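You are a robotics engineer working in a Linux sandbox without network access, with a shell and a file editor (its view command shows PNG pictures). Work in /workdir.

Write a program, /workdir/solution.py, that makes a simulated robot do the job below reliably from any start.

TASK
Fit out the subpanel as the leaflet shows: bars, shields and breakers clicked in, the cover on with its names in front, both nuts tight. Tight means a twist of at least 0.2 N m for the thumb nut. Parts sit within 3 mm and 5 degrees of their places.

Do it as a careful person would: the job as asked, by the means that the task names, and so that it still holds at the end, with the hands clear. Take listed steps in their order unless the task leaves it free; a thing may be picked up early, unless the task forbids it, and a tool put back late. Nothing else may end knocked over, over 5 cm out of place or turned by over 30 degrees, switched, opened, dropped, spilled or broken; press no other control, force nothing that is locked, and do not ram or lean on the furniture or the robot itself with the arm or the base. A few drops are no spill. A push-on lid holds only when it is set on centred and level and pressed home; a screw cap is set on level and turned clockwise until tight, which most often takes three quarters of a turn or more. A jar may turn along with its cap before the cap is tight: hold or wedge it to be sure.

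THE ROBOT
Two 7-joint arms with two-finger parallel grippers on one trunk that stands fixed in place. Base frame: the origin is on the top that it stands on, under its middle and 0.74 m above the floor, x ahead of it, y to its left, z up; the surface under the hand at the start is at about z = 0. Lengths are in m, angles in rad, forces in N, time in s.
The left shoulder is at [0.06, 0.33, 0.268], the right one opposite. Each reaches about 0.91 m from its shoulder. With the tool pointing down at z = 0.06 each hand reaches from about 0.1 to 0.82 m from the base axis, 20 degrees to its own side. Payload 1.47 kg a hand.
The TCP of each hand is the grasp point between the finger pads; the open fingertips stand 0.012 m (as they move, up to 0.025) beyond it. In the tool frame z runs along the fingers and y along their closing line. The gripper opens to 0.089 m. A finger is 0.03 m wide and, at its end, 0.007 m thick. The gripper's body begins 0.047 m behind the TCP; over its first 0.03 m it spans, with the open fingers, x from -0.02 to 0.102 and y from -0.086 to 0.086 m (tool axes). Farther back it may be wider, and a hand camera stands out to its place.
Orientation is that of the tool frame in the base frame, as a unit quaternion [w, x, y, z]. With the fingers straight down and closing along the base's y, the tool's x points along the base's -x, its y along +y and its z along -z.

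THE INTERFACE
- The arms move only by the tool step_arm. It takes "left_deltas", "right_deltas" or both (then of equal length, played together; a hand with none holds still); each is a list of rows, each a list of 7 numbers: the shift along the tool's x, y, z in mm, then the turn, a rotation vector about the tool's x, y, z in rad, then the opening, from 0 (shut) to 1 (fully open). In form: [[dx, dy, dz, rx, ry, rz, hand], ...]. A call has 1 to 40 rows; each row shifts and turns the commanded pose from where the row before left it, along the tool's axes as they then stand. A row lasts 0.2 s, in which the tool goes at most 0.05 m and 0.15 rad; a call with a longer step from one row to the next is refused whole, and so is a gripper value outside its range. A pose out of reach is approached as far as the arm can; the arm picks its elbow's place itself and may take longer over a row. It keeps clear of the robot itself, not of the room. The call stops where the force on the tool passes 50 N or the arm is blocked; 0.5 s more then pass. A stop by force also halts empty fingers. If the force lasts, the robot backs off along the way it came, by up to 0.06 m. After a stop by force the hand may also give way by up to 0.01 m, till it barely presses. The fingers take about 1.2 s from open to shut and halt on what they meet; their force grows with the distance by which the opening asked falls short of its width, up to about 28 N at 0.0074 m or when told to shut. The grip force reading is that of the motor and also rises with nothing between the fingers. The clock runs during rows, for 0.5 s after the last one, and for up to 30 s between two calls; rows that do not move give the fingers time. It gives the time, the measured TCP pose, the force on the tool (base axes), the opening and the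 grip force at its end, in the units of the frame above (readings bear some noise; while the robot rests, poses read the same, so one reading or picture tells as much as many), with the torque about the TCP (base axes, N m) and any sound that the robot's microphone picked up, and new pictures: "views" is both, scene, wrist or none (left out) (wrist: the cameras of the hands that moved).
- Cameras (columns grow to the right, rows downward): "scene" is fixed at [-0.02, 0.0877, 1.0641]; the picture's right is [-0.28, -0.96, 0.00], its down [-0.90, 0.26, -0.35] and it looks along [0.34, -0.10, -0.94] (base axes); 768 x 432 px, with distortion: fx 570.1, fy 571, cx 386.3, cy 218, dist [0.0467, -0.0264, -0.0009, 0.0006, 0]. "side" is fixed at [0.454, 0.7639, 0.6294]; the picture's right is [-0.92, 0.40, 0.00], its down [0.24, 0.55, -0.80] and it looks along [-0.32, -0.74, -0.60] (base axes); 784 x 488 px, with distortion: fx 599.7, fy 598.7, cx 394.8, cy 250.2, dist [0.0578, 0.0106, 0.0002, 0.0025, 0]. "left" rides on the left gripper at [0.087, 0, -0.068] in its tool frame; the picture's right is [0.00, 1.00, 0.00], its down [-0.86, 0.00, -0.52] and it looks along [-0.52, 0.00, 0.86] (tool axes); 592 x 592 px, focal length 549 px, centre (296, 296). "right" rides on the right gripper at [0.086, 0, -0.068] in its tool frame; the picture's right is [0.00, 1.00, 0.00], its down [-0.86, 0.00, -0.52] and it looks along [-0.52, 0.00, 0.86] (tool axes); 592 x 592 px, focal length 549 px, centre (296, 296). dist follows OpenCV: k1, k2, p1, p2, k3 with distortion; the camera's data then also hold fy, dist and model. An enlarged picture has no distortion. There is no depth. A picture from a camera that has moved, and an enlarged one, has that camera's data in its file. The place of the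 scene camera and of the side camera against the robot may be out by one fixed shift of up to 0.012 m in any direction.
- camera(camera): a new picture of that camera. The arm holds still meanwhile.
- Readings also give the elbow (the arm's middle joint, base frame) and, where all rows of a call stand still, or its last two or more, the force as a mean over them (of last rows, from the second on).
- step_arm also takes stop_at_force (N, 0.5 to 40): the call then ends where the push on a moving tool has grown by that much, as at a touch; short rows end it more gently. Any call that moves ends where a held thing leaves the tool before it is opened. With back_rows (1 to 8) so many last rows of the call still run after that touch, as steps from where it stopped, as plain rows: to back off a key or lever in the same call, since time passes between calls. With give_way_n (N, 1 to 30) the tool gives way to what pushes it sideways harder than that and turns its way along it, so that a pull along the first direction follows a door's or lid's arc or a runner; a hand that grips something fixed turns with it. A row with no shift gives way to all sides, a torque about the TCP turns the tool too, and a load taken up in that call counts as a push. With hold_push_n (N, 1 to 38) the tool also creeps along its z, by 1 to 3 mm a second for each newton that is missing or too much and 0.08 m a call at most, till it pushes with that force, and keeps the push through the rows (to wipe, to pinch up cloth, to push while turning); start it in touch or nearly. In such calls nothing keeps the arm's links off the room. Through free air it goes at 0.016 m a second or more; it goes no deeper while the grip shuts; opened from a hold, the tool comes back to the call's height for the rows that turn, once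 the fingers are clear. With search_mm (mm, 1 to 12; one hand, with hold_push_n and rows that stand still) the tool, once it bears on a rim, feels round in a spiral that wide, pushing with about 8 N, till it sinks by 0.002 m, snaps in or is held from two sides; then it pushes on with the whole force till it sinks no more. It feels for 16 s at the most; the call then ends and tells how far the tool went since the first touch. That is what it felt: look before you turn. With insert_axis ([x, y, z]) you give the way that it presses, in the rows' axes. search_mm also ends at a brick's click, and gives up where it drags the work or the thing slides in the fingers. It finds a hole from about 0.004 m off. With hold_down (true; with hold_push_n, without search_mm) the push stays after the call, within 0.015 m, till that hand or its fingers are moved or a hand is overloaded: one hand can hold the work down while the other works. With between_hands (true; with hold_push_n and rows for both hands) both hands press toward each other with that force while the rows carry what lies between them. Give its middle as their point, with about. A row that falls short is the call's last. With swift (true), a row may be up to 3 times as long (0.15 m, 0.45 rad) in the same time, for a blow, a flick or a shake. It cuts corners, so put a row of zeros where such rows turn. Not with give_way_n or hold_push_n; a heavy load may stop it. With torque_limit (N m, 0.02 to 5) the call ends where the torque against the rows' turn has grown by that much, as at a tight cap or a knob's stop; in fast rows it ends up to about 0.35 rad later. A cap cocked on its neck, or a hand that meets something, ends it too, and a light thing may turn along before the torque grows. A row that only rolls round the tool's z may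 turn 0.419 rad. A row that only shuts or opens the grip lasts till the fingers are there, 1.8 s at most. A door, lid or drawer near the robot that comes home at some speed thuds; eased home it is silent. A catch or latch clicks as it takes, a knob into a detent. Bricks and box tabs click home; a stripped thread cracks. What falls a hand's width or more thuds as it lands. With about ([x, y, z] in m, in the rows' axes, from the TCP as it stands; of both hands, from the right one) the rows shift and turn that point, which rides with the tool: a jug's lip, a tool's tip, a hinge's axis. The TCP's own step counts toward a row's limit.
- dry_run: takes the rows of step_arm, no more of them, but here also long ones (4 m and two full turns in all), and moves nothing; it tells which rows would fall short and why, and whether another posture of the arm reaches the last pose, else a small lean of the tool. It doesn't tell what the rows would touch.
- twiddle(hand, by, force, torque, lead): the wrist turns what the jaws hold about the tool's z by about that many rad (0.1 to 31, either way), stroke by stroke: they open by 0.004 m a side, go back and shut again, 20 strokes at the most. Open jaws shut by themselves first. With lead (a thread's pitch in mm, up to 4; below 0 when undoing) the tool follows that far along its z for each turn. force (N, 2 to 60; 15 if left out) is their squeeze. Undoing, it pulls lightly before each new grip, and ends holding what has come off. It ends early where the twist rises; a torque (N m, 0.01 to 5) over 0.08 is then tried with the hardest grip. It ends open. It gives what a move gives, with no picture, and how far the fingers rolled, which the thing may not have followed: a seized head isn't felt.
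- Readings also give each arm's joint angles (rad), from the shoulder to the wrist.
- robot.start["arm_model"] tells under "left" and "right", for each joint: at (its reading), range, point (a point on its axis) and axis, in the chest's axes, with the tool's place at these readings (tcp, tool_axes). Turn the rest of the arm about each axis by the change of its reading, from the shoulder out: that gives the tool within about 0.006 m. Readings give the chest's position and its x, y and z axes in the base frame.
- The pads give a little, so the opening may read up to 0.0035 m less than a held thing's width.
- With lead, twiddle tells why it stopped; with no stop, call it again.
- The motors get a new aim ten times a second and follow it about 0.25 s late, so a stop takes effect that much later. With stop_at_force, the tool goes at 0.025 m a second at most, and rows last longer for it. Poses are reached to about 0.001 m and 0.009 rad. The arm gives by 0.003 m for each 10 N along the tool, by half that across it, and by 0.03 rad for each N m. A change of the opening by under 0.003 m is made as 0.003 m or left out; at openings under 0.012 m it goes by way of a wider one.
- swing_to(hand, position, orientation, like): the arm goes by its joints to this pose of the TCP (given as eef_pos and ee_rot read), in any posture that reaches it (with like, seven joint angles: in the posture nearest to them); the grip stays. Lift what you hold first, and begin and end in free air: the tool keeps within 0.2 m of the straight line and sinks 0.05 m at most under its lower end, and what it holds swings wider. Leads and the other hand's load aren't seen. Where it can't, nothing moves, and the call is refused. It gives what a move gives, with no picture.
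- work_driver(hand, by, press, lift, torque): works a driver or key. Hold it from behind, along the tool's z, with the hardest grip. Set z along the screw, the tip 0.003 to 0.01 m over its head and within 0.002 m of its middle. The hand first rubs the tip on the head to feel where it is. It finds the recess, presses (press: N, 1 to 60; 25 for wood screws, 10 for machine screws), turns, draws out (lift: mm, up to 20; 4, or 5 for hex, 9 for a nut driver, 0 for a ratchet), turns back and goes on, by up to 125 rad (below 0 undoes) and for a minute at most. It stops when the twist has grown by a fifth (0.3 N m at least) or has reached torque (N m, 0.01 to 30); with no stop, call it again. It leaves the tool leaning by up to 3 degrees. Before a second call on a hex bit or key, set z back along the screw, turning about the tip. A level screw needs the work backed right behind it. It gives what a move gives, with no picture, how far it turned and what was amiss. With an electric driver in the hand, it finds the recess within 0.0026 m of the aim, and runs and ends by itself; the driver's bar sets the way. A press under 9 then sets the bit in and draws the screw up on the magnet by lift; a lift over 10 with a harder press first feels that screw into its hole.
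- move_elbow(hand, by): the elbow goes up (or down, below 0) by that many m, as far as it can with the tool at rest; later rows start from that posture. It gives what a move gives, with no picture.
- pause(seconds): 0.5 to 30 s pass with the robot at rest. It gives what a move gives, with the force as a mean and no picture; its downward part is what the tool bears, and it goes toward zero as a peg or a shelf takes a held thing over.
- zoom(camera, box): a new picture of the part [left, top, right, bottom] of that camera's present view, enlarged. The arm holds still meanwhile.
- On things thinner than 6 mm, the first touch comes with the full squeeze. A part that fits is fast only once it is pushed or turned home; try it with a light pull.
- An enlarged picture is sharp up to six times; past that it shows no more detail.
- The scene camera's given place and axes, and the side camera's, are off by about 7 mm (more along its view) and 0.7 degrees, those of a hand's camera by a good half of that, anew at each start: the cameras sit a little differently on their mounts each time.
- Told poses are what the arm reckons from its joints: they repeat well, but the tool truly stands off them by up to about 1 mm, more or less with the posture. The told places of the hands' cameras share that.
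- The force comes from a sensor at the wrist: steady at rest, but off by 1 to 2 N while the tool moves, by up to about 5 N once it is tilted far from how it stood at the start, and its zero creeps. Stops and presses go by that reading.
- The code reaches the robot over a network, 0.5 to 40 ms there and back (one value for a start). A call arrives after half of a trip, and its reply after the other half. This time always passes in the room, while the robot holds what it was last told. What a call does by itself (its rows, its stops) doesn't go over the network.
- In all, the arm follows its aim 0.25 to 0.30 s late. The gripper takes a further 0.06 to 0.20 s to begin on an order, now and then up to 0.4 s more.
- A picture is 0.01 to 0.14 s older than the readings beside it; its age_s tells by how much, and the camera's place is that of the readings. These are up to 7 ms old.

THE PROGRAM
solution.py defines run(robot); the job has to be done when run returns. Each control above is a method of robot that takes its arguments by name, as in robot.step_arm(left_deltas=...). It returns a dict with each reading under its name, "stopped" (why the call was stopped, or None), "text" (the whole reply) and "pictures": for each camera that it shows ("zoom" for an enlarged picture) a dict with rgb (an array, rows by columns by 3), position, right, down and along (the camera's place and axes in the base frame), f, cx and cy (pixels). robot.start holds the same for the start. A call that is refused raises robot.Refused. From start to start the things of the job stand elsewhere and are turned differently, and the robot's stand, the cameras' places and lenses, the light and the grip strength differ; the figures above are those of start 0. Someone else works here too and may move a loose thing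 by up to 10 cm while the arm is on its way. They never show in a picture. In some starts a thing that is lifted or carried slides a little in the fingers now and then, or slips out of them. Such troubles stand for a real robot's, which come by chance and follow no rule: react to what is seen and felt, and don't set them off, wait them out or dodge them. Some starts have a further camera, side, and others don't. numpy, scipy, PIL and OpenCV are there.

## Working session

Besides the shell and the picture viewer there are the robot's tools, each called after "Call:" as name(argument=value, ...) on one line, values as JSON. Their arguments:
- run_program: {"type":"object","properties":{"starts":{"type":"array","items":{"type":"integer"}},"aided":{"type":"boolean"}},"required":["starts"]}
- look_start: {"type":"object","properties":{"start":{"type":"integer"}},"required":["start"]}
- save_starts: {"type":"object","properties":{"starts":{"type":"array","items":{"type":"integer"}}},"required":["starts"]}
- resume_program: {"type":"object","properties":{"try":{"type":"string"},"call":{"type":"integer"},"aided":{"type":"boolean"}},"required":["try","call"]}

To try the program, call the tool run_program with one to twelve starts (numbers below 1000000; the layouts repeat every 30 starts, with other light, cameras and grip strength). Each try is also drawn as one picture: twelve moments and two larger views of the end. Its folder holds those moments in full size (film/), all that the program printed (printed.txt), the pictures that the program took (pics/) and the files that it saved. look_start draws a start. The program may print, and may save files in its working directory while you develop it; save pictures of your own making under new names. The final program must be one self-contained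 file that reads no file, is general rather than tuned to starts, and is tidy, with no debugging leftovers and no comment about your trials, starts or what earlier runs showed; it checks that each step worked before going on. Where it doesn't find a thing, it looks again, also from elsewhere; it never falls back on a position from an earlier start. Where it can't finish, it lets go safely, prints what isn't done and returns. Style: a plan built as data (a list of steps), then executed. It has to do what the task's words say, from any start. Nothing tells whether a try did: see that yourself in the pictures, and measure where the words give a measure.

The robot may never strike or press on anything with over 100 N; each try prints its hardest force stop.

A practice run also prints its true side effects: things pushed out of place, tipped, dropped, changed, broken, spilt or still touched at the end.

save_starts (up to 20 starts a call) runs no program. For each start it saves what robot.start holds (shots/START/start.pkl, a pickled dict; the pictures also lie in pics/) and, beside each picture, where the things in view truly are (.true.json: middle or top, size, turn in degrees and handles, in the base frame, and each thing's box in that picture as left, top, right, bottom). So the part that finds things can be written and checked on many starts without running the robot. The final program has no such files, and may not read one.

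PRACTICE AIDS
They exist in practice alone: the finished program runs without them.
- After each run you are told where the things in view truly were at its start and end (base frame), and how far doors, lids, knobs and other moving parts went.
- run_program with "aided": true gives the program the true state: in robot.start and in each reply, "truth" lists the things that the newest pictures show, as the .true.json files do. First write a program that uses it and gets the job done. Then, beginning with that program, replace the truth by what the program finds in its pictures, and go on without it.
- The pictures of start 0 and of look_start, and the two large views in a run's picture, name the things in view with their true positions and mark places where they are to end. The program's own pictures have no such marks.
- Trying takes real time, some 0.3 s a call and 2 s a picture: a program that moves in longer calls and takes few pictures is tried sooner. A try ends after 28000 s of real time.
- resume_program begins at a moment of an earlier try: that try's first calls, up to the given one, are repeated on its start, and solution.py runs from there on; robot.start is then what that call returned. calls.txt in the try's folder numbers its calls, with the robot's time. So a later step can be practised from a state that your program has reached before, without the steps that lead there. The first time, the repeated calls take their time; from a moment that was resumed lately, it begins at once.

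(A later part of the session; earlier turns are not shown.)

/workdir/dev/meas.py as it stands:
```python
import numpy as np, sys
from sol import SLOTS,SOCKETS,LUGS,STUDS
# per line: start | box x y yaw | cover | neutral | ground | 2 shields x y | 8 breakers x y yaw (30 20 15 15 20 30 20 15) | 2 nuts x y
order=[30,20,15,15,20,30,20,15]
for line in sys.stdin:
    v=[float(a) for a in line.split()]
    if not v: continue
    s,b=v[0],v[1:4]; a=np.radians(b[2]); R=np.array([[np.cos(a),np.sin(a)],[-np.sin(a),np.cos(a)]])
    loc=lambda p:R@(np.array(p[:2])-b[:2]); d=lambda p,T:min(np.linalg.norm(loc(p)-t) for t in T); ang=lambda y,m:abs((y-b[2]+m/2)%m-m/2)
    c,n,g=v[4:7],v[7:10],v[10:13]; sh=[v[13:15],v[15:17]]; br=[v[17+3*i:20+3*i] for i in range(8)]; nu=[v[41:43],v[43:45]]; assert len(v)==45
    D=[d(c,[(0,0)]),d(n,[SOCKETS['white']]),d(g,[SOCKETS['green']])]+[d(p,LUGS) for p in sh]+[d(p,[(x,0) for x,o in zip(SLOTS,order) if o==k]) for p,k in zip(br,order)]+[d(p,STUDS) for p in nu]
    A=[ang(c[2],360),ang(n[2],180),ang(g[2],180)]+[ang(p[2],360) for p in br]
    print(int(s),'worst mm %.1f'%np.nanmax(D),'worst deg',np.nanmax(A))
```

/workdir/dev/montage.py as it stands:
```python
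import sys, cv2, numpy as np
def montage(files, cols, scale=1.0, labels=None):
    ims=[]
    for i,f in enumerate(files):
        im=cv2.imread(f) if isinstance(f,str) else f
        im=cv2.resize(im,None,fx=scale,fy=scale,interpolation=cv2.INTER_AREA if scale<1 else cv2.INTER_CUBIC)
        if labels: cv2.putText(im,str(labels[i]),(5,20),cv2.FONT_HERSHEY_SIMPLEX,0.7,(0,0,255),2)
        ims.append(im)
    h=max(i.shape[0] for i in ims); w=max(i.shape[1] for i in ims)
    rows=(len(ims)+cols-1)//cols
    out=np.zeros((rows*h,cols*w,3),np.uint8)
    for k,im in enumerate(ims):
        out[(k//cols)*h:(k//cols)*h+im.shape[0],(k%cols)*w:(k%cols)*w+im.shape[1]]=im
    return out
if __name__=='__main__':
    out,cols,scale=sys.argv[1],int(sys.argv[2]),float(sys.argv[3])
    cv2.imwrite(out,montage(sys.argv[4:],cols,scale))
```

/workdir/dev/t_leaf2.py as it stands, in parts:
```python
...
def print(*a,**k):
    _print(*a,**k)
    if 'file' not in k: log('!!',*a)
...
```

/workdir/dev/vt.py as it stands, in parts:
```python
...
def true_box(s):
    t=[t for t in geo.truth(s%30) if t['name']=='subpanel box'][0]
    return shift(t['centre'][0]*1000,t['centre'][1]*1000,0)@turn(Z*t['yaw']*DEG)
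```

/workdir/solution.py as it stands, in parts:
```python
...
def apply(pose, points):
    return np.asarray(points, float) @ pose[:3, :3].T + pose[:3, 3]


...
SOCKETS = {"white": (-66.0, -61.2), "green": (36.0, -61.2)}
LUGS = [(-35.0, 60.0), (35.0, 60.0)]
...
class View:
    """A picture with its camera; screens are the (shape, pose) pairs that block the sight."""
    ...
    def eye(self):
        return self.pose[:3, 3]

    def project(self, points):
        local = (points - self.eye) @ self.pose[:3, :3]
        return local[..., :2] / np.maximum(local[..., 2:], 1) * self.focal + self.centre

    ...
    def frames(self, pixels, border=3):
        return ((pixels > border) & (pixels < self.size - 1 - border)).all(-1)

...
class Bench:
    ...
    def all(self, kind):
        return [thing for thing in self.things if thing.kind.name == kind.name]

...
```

Call:
run_program(starts=[3000,3002,3005,3007,3009,3012,3014,3016,3019,3022,3026,3029])

```text
start 3000: the program ran to its end; ended at 1180 s after 544 calls; force stops 0; side effects: none; picture: runs/045_start3000/film.png
truly, at the start (base frame, m): subpanel box middle [0.326, 0.021, 0.036], turned 13.0 degrees; panel cover middle [0.345, 0.279, 0.037], turned -93.0 degrees; neutral bar middle [0.187, 0.237, 0.015], turned 97.0 degrees; ground bar middle [0.204, 0.342, 0.02], turned -93.0 degrees; lug shield middle [0.198, -0.187, 0.019], turned -90.0 degrees; lug shield middle [0.198, -0.247, 0.019], turned -90.0 degrees; thirty amp breaker middle [0.393, -0.244, 0.039], turned -90.0 degrees; twenty amp breaker middle [0.281, -0.307, 0.039], turned -90.0 degrees; fifteen amp breaker middle [0.382, -0.373, 0.021], turned 102.0 degrees; fifteen amp breaker middle [0.28, -0.183, 0.039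], turned -90.0 degrees; twenty amp breaker middle [0.38, -0.172, 0.021], turned 76.0 degrees; thirty amp breaker middle [0.28, -0.245, 0.039], turned -90.0 degrees; twenty amp breaker middle [0.394, -0.306, 0.039], turned -90.0 degrees; fifteen amp breaker middle [0.281, -0.369, 0.039], turned -90.0 degrees; thumb nut middle [0.199, -0.307, 0.017], turned -90.0 degrees; thumb nut middle [0.199, -0.367, 0.017], turned -90.0 degrees
truly, at the end (base frame, m): subpanel box middle [0.326, 0.02, 0.036], turned 13.0 degrees; panel cover middle [0.327, 0.02, 0.068], turned 13.0 degrees; neutral bar middle [0.276, -0.054, 0.033], turned -167.0 degrees; ground bar middle [0.375, -0.031, 0.033], turned -167.0 degrees; lug shield middle [0.347, 0.087, 0.032], turned 108.0 degrees; thirty amp breaker middle [0.364, 0.029, 0.044], turned 13.0 degrees; twenty amp breaker middle [0.339, 0.023, 0.044], turned 13.0 degrees; fifteen amp breaker middle [0.413, 0.04, 0.044], turned 13.0 degrees; fifteen amp breaker middle [0.289, 0.012, 0.044], turned 13.0 degrees; twenty amp breaker middle [0.388, 0.035, 0.044], turned 13.0 degrees; thirty amp breaker middle [0.24, 0.001, 0.044], turned 13.0 degrees; twenty amp breaker middle [0.264, 0.006, 0.044], turned 12.0 degrees; fifteen amp breaker middle [0.314, 0.018, 0.044], turned 13.0 degrees; thumb nut middle [0.441, -0.019, 0.067], turned -44.0 degrees; thumb nut middle [0.212, 0.06, 0.067], turned 9.0 degrees
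The subpanel is fitted out.

start 3002: the program ran to its end; ended at 1337 s after 616 calls; force stops 0; side effects: none; picture: runs/045_start3002/film.png
truly, at the start (base frame, m): subpanel box middle [0.356, 0.123, 0.036], turned 87.0 degrees; panel cover middle [0.343, 0.417, 0.037], turned -84.0 degrees; neutral bar middle [0.204, 0.348, 0.02], turned -84.0 degrees; ground bar middle [0.192, 0.446, 0.015], turned 83.0 degrees; lug shield middle [0.216, -0.077, 0.019], turned -93.0 degrees; lug shield middle [0.194, -0.124, 0.019], turned -149.0 degrees; thirty amp breaker middle [0.407, -0.148, 0.039], turned -93.0 degrees; twenty amp breaker middle [0.291, -0.203, 0.039], turned -93.0 degrees; fifteen amp breaker middle [0.393, -0.268, 0.021], turned 97.0 degrees; fifteen amp breaker middle [0.28, -0.091, 0.021], turned 78.0 degrees; twenty amp breaker middle [0.407, -0.071, 0.021], turned -95.0 degrees; thirty amp breaker middle [0.295, -0.141, 0.039], turned -93.0 degrees; twenty amp breaker middle [0.404, -0.21, 0.039], turned -93.0 degrees; fifteen amp breaker middle [0.287, -0.265, 0.039], turned -93.0 degrees; thumb nut middle [0.209, -0.197, 0.017], turned -93.0 degrees; thumb nut middle [0.188, -0.262, 0.017], turned -98.0 degrees
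truly, at the end (base frame, m): subpanel box middle [0.353, 0.12, 0.036], turned 86.0 degrees; panel cover middle [0.353, 0.121, 0.068], turned 87.0 degrees; neutral bar middle [0.41, 0.05, 0.033], turned 86.0 degrees; ground bar middle [0.416, 0.152, 0.033], turned 87.0 degrees; lug shield middle [0.295, 0.159, 0.032], turned -75.0 degrees; lug shield middle [0.291, 0.089, 0.032], turned -98.0 degrees; thirty amp breaker middle [0.348, 0.031, 0.044], turned 86.0 degrees; twenty amp breaker middle [0.349, 0.057, 0.044], turned 86.0 degrees; fifteen amp breaker middle [0.359, 0.209, 0.044], turned 86.0 degrees; fifteen amp breaker middle [0.352, 0.107, 0.044], turned 87.0 degrees; twenty amp breaker middle [0.357, 0.183, 0.044], turned 87.0 degrees; thirty amp breaker middle [0.355, 0.158, 0.044], turned 87.0 degrees; twenty amp breaker middle [0.354, 0.133, 0.044], turned 86.0 degrees; fifteen amp breaker middle [0.351, 0.082, 0.044], turned 86.0 degrees; thumb nut middle [0.283, 0.021, 0.067], turned -61.0 degrees; thumb nut middle [0.423, 0.219, 0.067], turned 159.0 degrees
ground bar in the green socket: the ground bar is not in the fingers
20 A breaker in slot 2: the 20 A breaker is not in the fingers
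nut 1 tight: the thumb nut does not go into its seat
The subpanel is fitted out.

start 3005: the program ran to its end; ended at 1156 s after 547 calls; force stops 0; side effects: none; picture: runs/045_start3005/film.png
truly, at the start (base frame, m): subpanel box middle [0.269, 0.042, 0.036], turned 167.0 degrees; panel cover middle [0.338, 0.305, 0.037], turned -89.0 degrees; neutral bar middle [0.194, 0.248, 0.02], turned -89.0 degrees; ground bar middle [0.203, 0.372, 0.015], turned 119.0 degrees; lug shield middle [0.219, -0.188, 0.019], turned -87.0 degrees; lug shield middle [0.207, -0.238, 0.019], turned -137.0 degrees; thirty amp breaker middle [0.406, -0.239, 0.021], turned 84.0 degrees; twenty amp breaker middle [0.307, -0.305, 0.039], turned -87.0 degrees; fifteen amp breaker middle [0.436, -0.36, 0.021], turned 51.0 degrees; fifteen amp breaker middle [0.3, -0.181, 0.039], turned -87.0 degrees; twenty amp breaker middle [0.413, -0.175, 0.039], turned -87.0 degrees; thirty amp breaker middle [0.304, -0.243, 0.039], turned -87.0 degrees; twenty amp breaker middle [0.42, -0.299, 0.039], turned -87.0 degrees; fifteen amp breaker middle [0.303, -0.379, 0.021], turned -95.0 degrees; thumb nut middle [0.225, -0.308, 0.017], turned -87.0 degrees; thumb nut middle [0.228, -0.368, 0.017], turned -87.0 degrees
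truly, at the end (base frame, m): subpanel box middle [0.269, 0.041, 0.036], turned 167.0 degrees; panel cover middle [0.269, 0.04, 0.068], turned 167.0 degrees; neutral bar middle [0.347, 0.085, 0.033], turned 167.0 degrees; ground bar middle [0.248, 0.109, 0.033], turned 167.0 degrees; lug shield middle [0.289, -0.025, 0.032], turned -115.0 degrees; lug shield middle [0.221, -0.009, 0.032], turned -118.0 degrees; thirty amp breaker middle [0.232, 0.05, 0.044], turned 167.0 degrees; twenty amp breaker middle [0.207, 0.056, 0.044], turned 167.0 degrees; fifteen amp breaker middle [0.281, 0.038, 0.044], turned 167.0 degrees; fifteen amp breaker middle [0.306, 0.032, 0.044], turned 167.0 degrees; twenty amp breaker middle [0.331, 0.027, 0.044], turned 167.0 degrees; thirty amp breaker middle [0.355, 0.021, 0.044], turned 167.0 degrees; twenty amp breaker middle [0.257, 0.044, 0.044], turned 167.0 degrees; fifteen amp breaker middle [0.182, 0.061, 0.044], turned 167.0 degrees; thumb nut middle [0.355, -0.045, 0.067], turned -29.0 degrees; thumb nut middle [0.183, 0.127, 0.067], turned -32.0 degrees
The subpanel is fitted out.

start 3007: the program ran to its end; ended at 1134 s after 518 calls; force stops 0; side effects: none; picture: runs/045_start3007/film.png
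truly, at the start (base frame, m): subpanel box middle [0.331, 0.106, 0.036], turned -176.0 degrees; panel cover middle [0.352, 0.343, 0.037], turned -91.0 degrees; neutral bar middle [0.191, 0.292, 0.015], turned 6.0 degrees; ground bar middle [0.208, 0.401, 0.02], turned -91.0 degrees; lug shield middle [0.227, -0.137, 0.019], turned -91.0 degrees; lug shield middle [0.226, -0.197, 0.019], turned -91.0 degrees; thirty amp breaker middle [0.421, -0.2, 0.039], turned -91.0 degrees; twenty amp breaker middle [0.307, -0.26, 0.039], turned -91.0 degrees; fifteen amp breaker middle [0.418, -0.324, 0.039], turned -91.0 degrees; fifteen amp breaker middle [0.309, -0.136, 0.039], turned -91.0 degrees; twenty amp breaker middle [0.422, -0.138, 0.039], turned -91.0 degrees; thirty amp breaker middle [0.294, -0.215, 0.021], turned 82.0 degrees; twenty amp breaker middle [0.42, -0.262, 0.039], turned -91.0 degrees; fifteen amp breaker middle [0.305, -0.321, 0.039], turned -91.0 degrees; thumb nut middle [0.225, -0.257, 0.017], turned -91.0 degrees; thumb nut middle [0.212, -0.323, 0.017], turned -37.0 degrees
truly, at the end (base frame, m): subpanel box middle [0.33, 0.105, 0.036], turned -176.0 degrees; panel cover middle [0.331, 0.105, 0.068], turned -176.0 degrees; neutral bar middle [0.392, 0.17, 0.033], turned -176.0 degrees; ground bar middle [0.291, 0.164, 0.033], turned -176.0 degrees; lug shield middle [0.369, 0.048, 0.032], turned -50.0 degrees; lug shield middle [0.299, 0.043, 0.032], turned -52.0 degrees; thirty amp breaker middle [0.419, 0.111, 0.044], turned -176.0 degrees; twenty amp breaker middle [0.318, 0.105, 0.044], turned -176.0 degrees; fifteen amp breaker middle [0.343, 0.106, 0.044], turned -176.0 degrees; fifteen amp breaker middle [0.369, 0.108, 0.044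], turned -176.0 degrees; twenty amp breaker middle [0.394, 0.109, 0.044], turned -176.0 degrees; thirty amp breaker middle [0.292, 0.103, 0.044], turned -176.0 degrees; twenty amp breaker middle [0.267, 0.101, 0.044], turned -176.0 degrees; fifteen amp breaker middle [0.242, 0.1, 0.044], turned -176.0 degrees; thumb nut middle [0.437, 0.048, 0.067], turned -91.0 degrees; thumb nut middle [0.224, 0.163, 0.067], turned -60.0 degrees
shield on lug 2: the lug shield is not in the fingers
The subpanel is fitted out.

start 3009: the program ran to its end; ended at 1014 s after 487 calls; force stops 0; side effects: none; picture: runs/045_start3009/film.png
truly, at the start (base frame, m): subpanel box middle [0.287, -0.09, 0.036], turned -15.0 degrees; panel cover middle [0.352, 0.189, 0.037], turned -95.0 degrees; neutral bar middle [0.202, 0.147, 0.02], turned -95.0 degrees; ground bar middle [0.212, 0.256, 0.02], turned -95.0 degrees; lug shield middle [0.195, -0.293, 0.019], turned -84.0 degrees; lug shield middle [0.201, -0.353, 0.019], turned -84.0 degrees; thirty amp breaker middle [0.394, -0.332, 0.039], turned -84.0 degrees; twenty amp breaker middle [0.288, -0.405, 0.039], turned -84.0 degrees; fifteen amp breaker middle [0.407, -0.456, 0.039], turned -84.0 degrees; fifteen amp breaker middle [0.276, -0.282, 0.039], turned -84.0 degrees; twenty amp breaker middle [0.388, -0.271, 0.039], turned -84.0 degrees; thirty amp breaker middle [0.282, -0.344, 0.039], turned -84.0 degrees; twenty amp breaker middle [0.401, -0.394, 0.039], turned -84.0 degrees; fifteen amp breaker middle [0.294, -0.467, 0.039], turned -84.0 degrees; thumb nut middle [0.207, -0.413, 0.017], turned -84.0 degrees; thumb nut middle [0.212, -0.472, 0.017], turned -84.0 degrees
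truly, at the end (base frame, m): subpanel box middle [0.286, -0.091, 0.036], turned -15.0 degrees; panel cover middle [0.286, -0.091, 0.068], turned -15.0 degrees; neutral bar middle [0.207, -0.133, 0.033], turned 165.0 degrees; ground bar middle [0.306, -0.159, 0.033], turned -15.0 degrees; lug shield middle [0.267, -0.024, 0.032], turned 158.0 degrees; lug shield middle [0.335, -0.041, 0.032], turned 137.0 degrees; thirty amp breaker middle [0.2, -0.068, 0.044], turned -15.0 degrees; twenty amp breaker middle [0.225, -0.075, 0.044], turned -15.0 degrees; fifteen amp breaker middle [0.372, -0.113, 0.044], turned -15.0 degrees; fifteen amp breaker middle [0.249, -0.081, 0.044], turned -15.0 degrees; twenty amp breaker middle [0.348, -0.107, 0.044], turned -15.0 degrees; thirty amp breaker middle [0.323, -0.1, 0.044], turned -15.0 degrees; twenty amp breaker middle [0.298, -0.094, 0.044], turned -15.0 degrees; fifteen amp breaker middle [0.274, -0.087, 0.044], turned -15.0 degrees; thumb nut middle [0.37, -0.179, 0.067], turned -92.0 degrees; thumb nut middle [0.203, -0.003, 0.067], turned 21.0 degrees
The subpanel is fitted out.

start 3012: the program ran to its end; ended at 1138 s after 538 calls; force stops 0; side effects: none; picture: runs/045_start3012/film.png
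truly, at the start (base frame, m): subpanel box middle [0.333, 0.007, 0.036], turned 135.0 degrees; panel cover middle [0.375, 0.3, 0.037], turned -90.0 degrees; neutral bar middle [0.23, 0.245, 0.02], turned -90.0 degrees; ground bar middle [0.23, 0.355, 0.02], turned -90.0 degrees; lug shield middle [0.201, -0.209, 0.019], turned 67.0 degrees; lug shield middle [0.209, -0.249, 0.019], turned -91.0 degrees; thirty amp breaker middle [0.404, -0.251, 0.039], turned -91.0 degrees; twenty amp breaker middle [0.29, -0.311, 0.039], turned -91.0 degrees; fifteen amp breaker middle [0.388, -0.384, 0.021], turned 61.0 degrees; fifteen amp breaker middle [0.3, -0.183, 0.021], turned -41.0 degrees; twenty amp breaker middle [0.415, -0.201, 0.021], turned -60.0 degrees; thirty amp breaker middle [0.291, -0.249, 0.039], turned -91.0 degrees; twenty amp breaker middle [0.403, -0.313, 0.039], turned -91.0 degrees; fifteen amp breaker middle [0.289, -0.373, 0.039], turned -91.0 degrees; thumb nut middle [0.208, -0.309, 0.017], turned -91.0 degrees; thumb nut middle [0.207, -0.369, 0.017], turned -91.0 degrees
truly, at the end (base frame, m): subpanel box middle [0.333, 0.007, 0.036], turned 134.0 degrees; panel cover middle [0.333, 0.008, 0.068], turned 134.0 degrees; neutral bar middle [0.423, 0.003, 0.033], turned -46.0 degrees; ground bar middle [0.351, 0.075, 0.033], turned -46.0 degrees; lug shield middle [0.315, -0.06, 0.032], turned 60.0 degrees; lug shield middle [0.266, -0.01, 0.032], turned -64.0 degrees; thirty amp breaker middle [0.306, 0.034, 0.044], turned 134.0 degrees; twenty amp breaker middle [0.324, 0.016, 0.044], turned 134.0 degrees; fifteen amp breaker middle [0.271, 0.07, 0.044], turned 135.0 degrees; fifteen amp breaker middle [0.342, -0.002, 0.044], turned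 134.0 degrees; twenty amp breaker middle [0.288, 0.052, 0.044], turned 134.0 degrees; thirty amp breaker middle [0.395, -0.057, 0.044], turned 135.0 degrees; twenty amp breaker middle [0.377, -0.038, 0.044], turned 135.0 degrees; fifteen amp breaker middle [0.36, -0.02, 0.044], turned 135.0 degrees; thumb nut middle [0.359, -0.111, 0.067], turned -83.0 degrees; thumb nut middle [0.306, 0.125, 0.067], turned -62.0 degrees
The subpanel is fitted out.

start 3014: the program ran to its end; ended at 1135 s after 532 calls; force stops 0; side effects: none; picture: runs/045_start3014/film.png
truly, at the start (base frame, m): subpanel box middle [0.31, 0.07, 0.036], turned -91.0 degrees; panel cover middle [0.372, 0.339, 0.037], turned -88.0 degrees; neutral bar middle [0.229, 0.28, 0.02], turned -88.0 degrees; ground bar middle [0.226, 0.39, 0.02], turned -88.0 degrees; lug shield middle [0.221, -0.159, 0.019], turned 85.0 degrees; lug shield middle [0.212, -0.219, 0.019], turned -87.0 degrees; thirty amp breaker middle [0.407, -0.207, 0.039], turned -87.0 degrees; twenty amp breaker middle [0.297, -0.275, 0.039], turned -87.0 degrees; fifteen amp breaker middle [0.393, -0.344, 0.021], turned 34.0 degrees; fifteen amp breaker middle [0.306, -0.139, 0.021], turned 108.0 degrees; twenty amp breaker middle [0.403, -0.145, 0.039], turned -87.0 degrees; thirty amp breaker middle [0.294, -0.213, 0.039], turned -87.0 degrees; twenty amp breaker middle [0.41, -0.269, 0.039], turned -87.0 degrees; fifteen amp breaker middle [0.301, -0.337, 0.039], turned -87.0 degrees; thumb nut middle [0.215, -0.279, 0.017], turned -87.0 degrees; thumb nut middle [0.219, -0.339, 0.017], turned -87.0 degrees
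truly, at the end (base frame, m): subpanel box middle [0.31, 0.07, 0.036], turned -91.0 degrees; panel cover middle [0.31, 0.069, 0.068], turned -91.0 degrees; neutral bar middle [0.25, 0.137, 0.033], turned -91.0 degrees; ground bar middle [0.249, 0.035, 0.033], turned 89.0 degrees; lug shield middle [0.37, 0.104, 0.032], turned 151.0 degrees; lug shield middle [0.37, 0.034, 0.032], turned -119.0 degrees; thirty amp breaker middle [0.31, 0.032, 0.044], turned -91.0 degrees; twenty amp breaker middle [0.311, 0.133, 0.044], turned -91.0 degrees; fifteen amp breaker middle [0.31, 0.083, 0.044], turned -90.0 degrees; fifteen amp breaker middle [0.309, -0.019, 0.044], turned -91.0 degrees; twenty amp breaker middle [0.31, 0.057, 0.044], turned -91.0 degrees; thirty amp breaker middle [0.311, 0.159, 0.044], turned -91.0 degrees; twenty amp breaker middle [0.309, 0.006, 0.044], turned -91.0 degrees; fifteen amp breaker middle [0.311, 0.108, 0.044], turned -91.0 degrees; thumb nut middle [0.375, 0.172, 0.067], turned -6.0 degrees; thumb nut middle [0.245, -0.032, 0.067], turned -13.0 degrees
ground bar in the green socket: the ground bar is not in the fingers
15 A breaker in slot 8: the 15 A breaker is not in the fingers
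15 A breaker in slot 8: the 15 A breaker is not in the fingers
The subpanel is fitted out.

start 3016: the program ran to its end; ended at 1108 s after 513 calls; force stops 0; side effects: none; picture: runs/045_start3016/film.png
truly, at the start (base frame, m): subpanel box middle [0.291, 0.069, 0.036], turned 12.0 degrees; panel cover middle [0.339, 0.369, 0.037], turned -87.0 degrees; neutral bar middle [0.197, 0.306, 0.02], turned -87.0 degrees; ground bar middle [0.191, 0.416, 0.02], turned -87.0 degrees; lug shield middle [0.189, -0.184, 0.019], turned -30.0 degrees; lug shield middle [0.188, -0.251, 0.019], turned 17.0 degrees; thirty amp breaker middle [0.398, -0.206, 0.039], turned -82.0 degrees; twenty amp breaker middle [0.295, -0.283, 0.039], turned -82.0 degrees; fifteen amp breaker middle [0.416, -0.329, 0.039], turned -82.0 degrees; fifteen amp breaker middle [0.278, -0.161, 0.039], turned -82.0 degrees; twenty amp breaker middle [0.389, -0.145, 0.039], turned -82.0 degrees; thirty amp breaker middle [0.286, -0.222, 0.039], turned -82.0 degrees; twenty amp breaker middle [0.407, -0.267, 0.039], turned -82.0 degrees; fifteen amp breaker middle [0.304, -0.345, 0.039], turned -82.0 degrees; thumb nut middle [0.214, -0.294, 0.017], turned -82.0 degrees; thumb nut middle [0.222, -0.353, 0.017], turned -82.0 degrees
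truly, at the end (base frame, m): subpanel box middle [0.291, 0.069, 0.036], turned 12.0 degrees; panel cover middle [0.292, 0.069, 0.068], turned 12.0 degrees; neutral bar middle [0.24, -0.005, 0.033], turned 12.0 degrees; ground bar middle [0.339, 0.017, 0.033], turned -168.0 degrees; lug shield middle [0.244, 0.12, 0.032], turned 27.0 degrees; lug shield middle [0.312, 0.135, 0.032], turned -134.0 degrees; thirty amp breaker middle [0.328, 0.077, 0.044], turned 12.0 degrees; twenty amp breaker middle [0.229, 0.055, 0.044], turned 12.0 degrees; fifteen amp breaker middle [0.378, 0.088, 0.044], turned 12.0 degrees; fifteen amp breaker middle [0.254, 0.061, 0.044], turned 12.0 degrees; twenty amp breaker middle [0.304, 0.072, 0.044], turned 12.0 degrees; thirty amp breaker middle [0.204, 0.05, 0.044], turned 12.0 degrees; twenty amp breaker middle [0.353, 0.083, 0.044], turned 13.0 degrees; fifteen amp breaker middle [0.279, 0.066, 0.044], turned 12.0 degrees; thumb nut middle [0.405, 0.029, 0.067], turned -89.0 degrees; thumb nut middle [0.177, 0.109, 0.067], turned -22.0 degrees
20 A breaker in slot 7: the 20 A breaker is not in the fingers
nut 1 tight: the thumb nut is not in the fingers
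The subpanel is fitted out.

start 3019: the program ran to its end; ended at 1297 s after 608 calls; force stops 0; side effects: none; picture: runs/045_start3019/film.png
truly, at the start (base frame, m): subpanel box middle [0.343, -0.012, 0.036], turned 8.0 degrees; panel cover middle [0.352, 0.259, 0.037], turned -91.0 degrees; neutral bar middle [0.189, 0.218, 0.015], turned 81.0 degrees; ground bar middle [0.208, 0.317, 0.02], turned -91.0 degrees; lug shield middle [0.229, -0.185, 0.019], turned -95.0 degrees; lug shield middle [0.236, -0.255, 0.019], turned 3.0 degrees; thirty amp breaker middle [0.418, -0.26, 0.039], turned -95.0 degrees; twenty amp breaker middle [0.301, -0.312, 0.039], turned -95.0 degrees; fifteen amp breaker middle [0.408, -0.383, 0.039], turned -95.0 degrees; fifteen amp breaker middle [0.311, -0.189, 0.039], turned -95.0 degrees; twenty amp breaker middle [0.423, -0.198, 0.039], turned -95.0 degrees; thirty amp breaker middle [0.306, -0.25, 0.039], turned -95.0 degrees; twenty amp breaker middle [0.413, -0.321, 0.039], turned -95.0 degrees; fifteen amp breaker middle [0.315, -0.378, 0.021], turned -176.0 degrees; thumb nut middle [0.231, -0.297, 0.017], turned -174.0 degrees; thumb nut middle [0.214, -0.364, 0.017], turned -95.0 degrees
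truly, at the end (base frame, m): subpanel box middle [0.342, -0.013, 0.036], turned 8.0 degrees; panel cover middle [0.343, -0.013, 0.068], turned 9.0 degrees; neutral bar middle [0.286, -0.083, 0.033], turned -172.0 degrees; ground bar middle [0.387, -0.068, 0.033], turned 8.0 degrees; lug shield middle [0.368, 0.052, 0.032], turned -3.0 degrees; lug shield middle [0.299, 0.042, 0.032], turned 83.0 degrees; thirty amp breaker middle [0.38, -0.007, 0.044], turned 8.0 degrees; twenty amp breaker middle [0.405, -0.003, 0.044], turned 8.0 degrees; fifteen amp breaker middle [0.305, -0.018, 0.044], turned 8.0 degrees; fifteen amp breaker middle [0.33, -0.014, 0.044], turned 8.0 degrees; twenty amp breaker middle [0.355, -0.011, 0.044], turned 8.0 degrees; thirty amp breaker middle [0.254, -0.026, 0.044], turned 8.0 degrees; twenty amp breaker middle [0.279, -0.022, 0.044], turned 9.0 degrees; fifteen amp breaker middle [0.43, 0.0, 0.044], turned 8.0 degrees; thumb nut middle [0.231, 0.036, 0.067], turned -161.0 degrees; thumb nut middle [0.454, -0.061, 0.067], turned -46.0 degrees
shield on lug 1: the lug shield is not in the fingers
20 A breaker in slot 2: the 20 A breaker is not in the fingers
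20 A breaker in slot 2: the 20 A breaker is not in the fingers
The subpanel is fitted out.

start 3022: the program ran to its end; ended at 1123 s after 532 calls; force stops 0; side effects: none; picture: runs/045_start3022/film.png
truly, at the start (base frame, m): subpanel box middle [0.279, -0.03, 0.036], turned -177.0 degrees; panel cover middle [0.352, 0.311, 0.037], turned -79.0 degrees; neutral bar middle [0.219, 0.231, 0.02], turned -79.0 degrees; ground bar middle [0.208, 0.321, 0.015], turned -156.0 degrees; lug shield middle [0.226, -0.203, 0.019], turned -90.0 degrees; lug shield middle [0.225, -0.263, 0.019], turned -90.0 degrees; thirty amp breaker middle [0.42, -0.263, 0.039], turned -90.0 degrees; twenty amp breaker middle [0.307, -0.324, 0.039], turned -90.0 degrees; fifteen amp breaker middle [0.42, -0.387, 0.039], turned -90.0 degrees; fifteen amp breaker middle [0.308, -0.2, 0.039], turned -90.0 degrees; twenty amp breaker middle [0.421, -0.201, 0.039], turned -90.0 degrees; thirty amp breaker middle [0.307, -0.262, 0.039], turned -90.0 degrees; twenty amp breaker middle [0.427, -0.336, 0.021], turned 87.0 degrees; fifteen amp breaker middle [0.322, -0.369, 0.021], turned -80.0 degrees; thumb nut middle [0.217, -0.337, 0.017], turned -61.0 degrees; thumb nut middle [0.225, -0.383, 0.017], turned -90.0 degrees
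truly, at the end (base frame, m): subpanel box middle [0.279, -0.03, 0.036], turned -177.0 degrees; panel cover middle [0.278, -0.031, 0.068], turned -178.0 degrees; neutral bar middle [0.342, 0.034, 0.033], turned -177.0 degrees; ground bar middle [0.241, 0.029, 0.033], turned -177.0 degrees; lug shield middle [0.317, -0.089, 0.032], turned -39.0 degrees; lug shield middle [0.247, -0.092, 0.032], turned -20.0 degrees; thirty amp breaker middle [0.241, -0.032, 0.044], turned -177.0 degrees; twenty amp breaker middle [0.267, -0.031, 0.044], turned -177.0 degrees; fifteen amp breaker middle [0.292, -0.03, 0.044], turned -177.0 degrees; fifteen amp breaker middle [0.317, -0.028, 0.044], turned -177.0 degrees; twenty amp breaker middle [0.343, -0.027, 0.044], turned -177.0 degrees; thirty amp breaker middle [0.368, -0.026, 0.044], turned -177.0 degrees; twenty amp breaker middle [0.216, -0.033, 0.044], turned -177.0 degrees; fifteen amp breaker middle [0.19, -0.034, 0.044], turned -178.0 degrees; thumb nut middle [0.173, 0.029, 0.067], turned -84.0 degrees; thumb nut middle [0.385, -0.089, 0.067], turned -29.0 degrees
15 A breaker in slot 8: the 15 A breaker lies another way
The subpanel is fitted out.

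start 3026: the program ran to its end; ended at 1093 s after 513 calls; force stops 0; side effects: none; picture: runs/045_start3026/film.png
truly, at the start (base frame, m): subpanel box middle [0.355, 0.018, 0.036], turned 74.0 degrees; panel cover middle [0.362, 0.303, 0.037], turned -90.0 degrees; neutral bar middle [0.217, 0.248, 0.02], turned -90.0 degrees; ground bar middle [0.233, 0.369, 0.015], turned -129.0 degrees; lug shield middle [0.197, -0.235, 0.019], turned -84.0 degrees; lug shield middle [0.204, -0.295, 0.019], turned -84.0 degrees; thirty amp breaker middle [0.39, -0.257, 0.021], turned -81.0 degrees; twenty amp breaker middle [0.292, -0.346, 0.039], turned -84.0 degrees; fifteen amp breaker middle [0.412, -0.395, 0.039], turned -84.0 degrees; fifteen amp breaker middle [0.279, -0.223, 0.039], turned -84.0 degrees; twenty amp breaker middle [0.391, -0.21, 0.039], turned -84.0 degrees; thirty amp breaker middle [0.285, -0.284, 0.039], turned -84.0 degrees; twenty amp breaker middle [0.405, -0.334, 0.039], turned -84.0 degrees; fifteen amp breaker middle [0.299, -0.408, 0.039], turned -84.0 degrees; thumb nut middle [0.198, -0.341, 0.017], turned 158.0 degrees; thumb nut middle [0.214, -0.398, 0.017], turned -4.0 degrees
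truly, at the end (base frame, m): subpanel box middle [0.355, 0.018, 0.036], turned 74.0 degrees; panel cover middle [0.355, 0.019, 0.068], turned 74.0 degrees; lug shield middle [0.287, 0.001, 0.032], turned -135.0 degrees; lug shield middle [0.307, 0.068, 0.032], turned -82.0 degrees; thirty amp breaker middle [0.365, 0.055, 0.044], turned 74.0 degrees; twenty amp breaker middle [0.372, 0.079, 0.044], turned 74.0 degrees; fifteen amp breaker middle [0.351, 0.006, 0.044], turned 74.0 degrees; fifteen amp breaker middle [0.379, 0.104, 0.044], turned 74.0 degrees; twenty amp breaker middle [0.358, 0.03, 0.044], turned 74.0 degrees; thirty amp breaker middle [0.33, -0.068, 0.044], turned 74.0 degrees; twenty amp breaker middle [0.337, -0.043, 0.044], turned 74.0 degrees; fifteen amp breaker middle [0.344, -0.019, 0.044], turned 74.0 degrees; thumb nut middle [0.265, -0.064, 0.067], turned -135.0 degrees; thumb nut middle [0.444, 0.1, 0.067], turned 117.0 degrees
The subpanel is fitted out.

start 3029: the program ran to its end; ended at 1088 s after 504 calls; force stops 0; side effects: none; picture: runs/045_start3029/film.png
truly, at the start (base frame, m): subpanel box middle [0.34, 0.034, 0.036], turned 3.0 degrees; panel cover middle [0.345, 0.303, 0.037], turned -87.0 degrees; neutral bar middle [0.213, 0.222, 0.015], turned -51.0 degrees; ground bar middle [0.198, 0.351, 0.02], turned -87.0 degrees; lug shield middle [0.22, -0.189, 0.019], turned -96.0 degrees; lug shield middle [0.229, -0.235, 0.019], turned 31.0 degrees; thirty amp breaker middle [0.407, -0.269, 0.039], turned -96.0 degrees; twenty amp breaker middle [0.288, -0.318, 0.039], turned -96.0 degrees; fifteen amp breaker middle [0.394, -0.392, 0.039], turned -96.0 degrees; fifteen amp breaker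 middle [0.302, -0.195, 0.039], turned -96.0 degrees; twenty amp breaker middle [0.407, -0.192, 0.021], turned 108.0 degrees; thirty amp breaker middle [0.295, -0.256, 0.039], turned -96.0 degrees; twenty amp breaker middle [0.4, -0.33, 0.039], turned -96.0 degrees; fifteen amp breaker middle [0.281, -0.38, 0.039], turned -96.0 degrees; thumb nut middle [0.207, -0.308, 0.017], turned -96.0 degrees; thumb nut middle [0.2, -0.368, 0.017], turned -96.0 degrees
truly, at the end (base frame, m): subpanel box middle [0.339, 0.033, 0.036], turned 3.0 degrees; panel cover middle [0.34, 0.034, 0.068], turned 4.0 degrees; neutral bar middle [0.277, -0.031, 0.033], turned 3.0 degrees; lug shield middle [0.301, 0.091, 0.032], turned -90.0 degrees; lug shield middle [0.371, 0.095, 0.032], turned -42.0 degrees; thirty amp breaker middle [0.377, 0.035, 0.044], turned 3.0 degrees; twenty amp breaker middle [0.352, 0.034, 0.044], turned 3.0 degrees; fifteen amp breaker middle [0.327, 0.033, 0.044], turned 3.0 degrees; fifteen amp breaker middle [0.301, 0.031, 0.044], turned 3.0 degrees; twenty amp breaker middle [0.403, 0.037, 0.044], turned 3.0 degrees; thirty amp breaker middle [0.251, 0.028, 0.044], turned 3.0 degrees; twenty amp breaker middle [0.276, 0.03, 0.044], turned 3.0 degrees; fifteen amp breaker middle [0.428, 0.038, 0.044], turned 3.0 degrees; thumb nut middle [0.233, 0.091, 0.067], turned -130.0 degrees; thumb nut middle [0.446, -0.025, 0.067], turned -42.0 degrees
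The subpanel is fitted out.
```

```bash
cd /workdir/dev; sed -i 's/max(D)/np.nanmax(D)/; s/max(A))/np.nanmax(A))/' meas.py; python3 meas.py <<'E'
3000 326 20 13 327 20 13 276 -54 -167 375 -31 -167 347 87 nan nan 364 29 13 339 23 13 413 40 13 289 12 13 388 35 13 240 1 13 264 6 12 314 18 13 441 -19 212 60
3002 353 120 86 353 121 87 410 50 86 416 152 87 295 159 291 89 348 31 86 349 57 86 359 209 86 352 107 87 357 183 87 355 158 87 354 133 86 351 82 86 283 21 423 219
3005 269 41 167 269 40 167 347 85 167 248 109 167 289 -25 221 -9 232 50 167 207 56 167 281 38 167 306 32 167 331 27 167 355 21 167 257 44 167 182 61 167 355 -45 183 127
3007 330 105 -176 331 105 -176 392 170 -176 291 164 -176 369 48 299 43 419 111 -176 318 105 -176 343 106 -176 369 108 -176 394 109 -176 292 103 -176 267 101 -176 242 100 -176 437 48 224 163
3009 286 -91 -15 286 -91 -15 207 -133 165 306 -159 -15 267 -24 335 -41 200 -68 -15 225 -75 -15 372 -113 -15 249 -81 -15 348 -107 -15 323 -100 -15 298 -94 -15 274 -87 -15 370 -179 203 -3
3012 333 7 134 333 8 134 423 3 -46 351 75 -46 315 -60 266 -10 306 34 134 324 16 134 271 70 135 342 -2 134 288 52 134 395 -57 135 377 -38 135 360 -20 135 359 -111 306 125
3014 310 70 -91 310 69 -91 250 137 -91 249 35 89 370 104 370 34 310 32 -91 311 133 -91 310 83 -90 309 -19 -91 310 57 -91 311 159 -91 309 6 -91 311 108 -91 375 172 245 -32
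3016 291 69 12 292 69 12 240 -5 12 339 17 -168 244 120 312 135 328 77 12 229 55 12 378 88 12 254 61 12 304 72 12 204 50 12 353 83 13 279 66 12 405 29 177 109
3019 342 -13 8 343 -13 9 286 -83 -172 387 -68 8 368 52 299 42 380 -7 8 405 -3 8 305 -18 8 330 -14 8 355 -11 8 254 -26 8 279 -22 9 430 0 8 231 36 454 -61
3022 279 -30 -177 278 -31 -178 342 34 -177 241 29 -177 317 -89 247 -92 241 -32 -177 267 -31 -177 292 -30 -177 317 -28 -177 343 -27 -177 368 -26 -177 216 -33 -177 190 -34 -178 173 29 385 -89
3026 355 18 74 355 19 74 nan nan nan nan nan nan 287 1 307 68 365 55 74 372 79 74 351 6 74 379 104 74 358 30 74 330 -68 74 337 -43 74 344 -19 74 265 -64 444 100
3029 339 33 3 340 34 4 277 -31 3 nan nan nan 301 91 371 95 377 35 3 352 34 3 327 33 3 301 31 3 403 37 3 251 28 3 276 30 3 428 38 3 233 91 446 -25
E
python3 - <<'E'
from vt import *
rows=[]
for s in (3000,3026,3029):
    B=true_box(s); pts=apply(B,[(*SOCKETS['white'],40),(*SOCKETS['green'],40),(*LUGS[0],40),(*LUGS[1],40)])
    pts=pts[2:] if s==3000 else pts[:2]
    fs=sorted(glob.glob(f'/workdir/runs/045_start{s}/pics/[3-4]*.png')); good=[f for f in fs if int(f.split('/')[-1][:3])<440 and (v:=View(geo.pic(f),np.eye(4),[])).frames(v.project(pts),15).all()]
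    good=(good or fs)[-3:]; good+=good[-1:]*(3-len(good)); print(s,[g[-13:] for g in good])
    rows.append(np.hstack([cv2.resize(cv2.imread(f),(400,400)) for f in good]))
cv2.imwrite('/tmp/m.png',np.vstack(rows))
E
cmp ../solution.py ../runs/045_start3000/solution.py && echo final-file-is-the-one-run
```

```text
3000 worst mm 1.2 worst deg 1.0
3002 worst mm 1.3 worst deg 1.0
3005 worst mm 1.0 worst deg 0.0
3007 worst mm 1.8 worst deg 0.0
3009 worst mm 1.2 worst deg 0.0
3012 worst mm 1.6 worst deg 1.0
3014 worst mm 1.0 worst deg 1.0
3016 worst mm 1.2 worst deg 1.0
3019 worst mm 1.5 worst deg 1.0
3022 worst mm 1.4 worst deg 1.0
3026 worst mm 1.1 worst deg 0.0
3029 worst mm 1.4 worst deg 1.0
3000 ['/353_left.png', '/373_left.png', '/414_left.png']
3026 ['374_right.png', '394_right.png', '/418_left.png']
3029 ['/388_left.png', '410_right.png', '/434_left.png']
final-file-is-the-one-run
```

View /tmp/m.png

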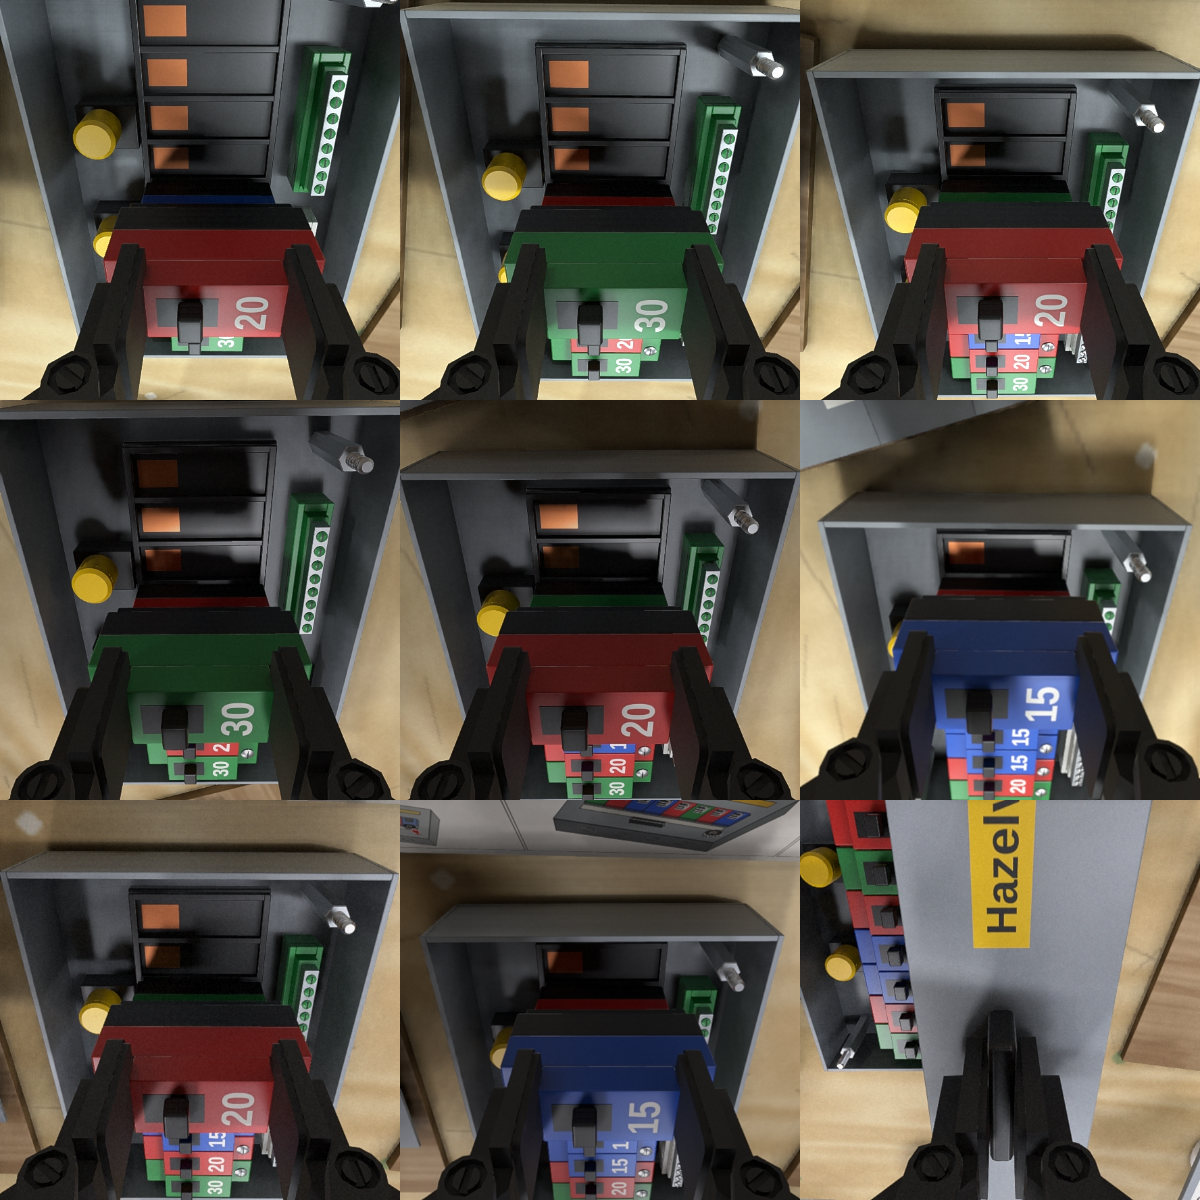

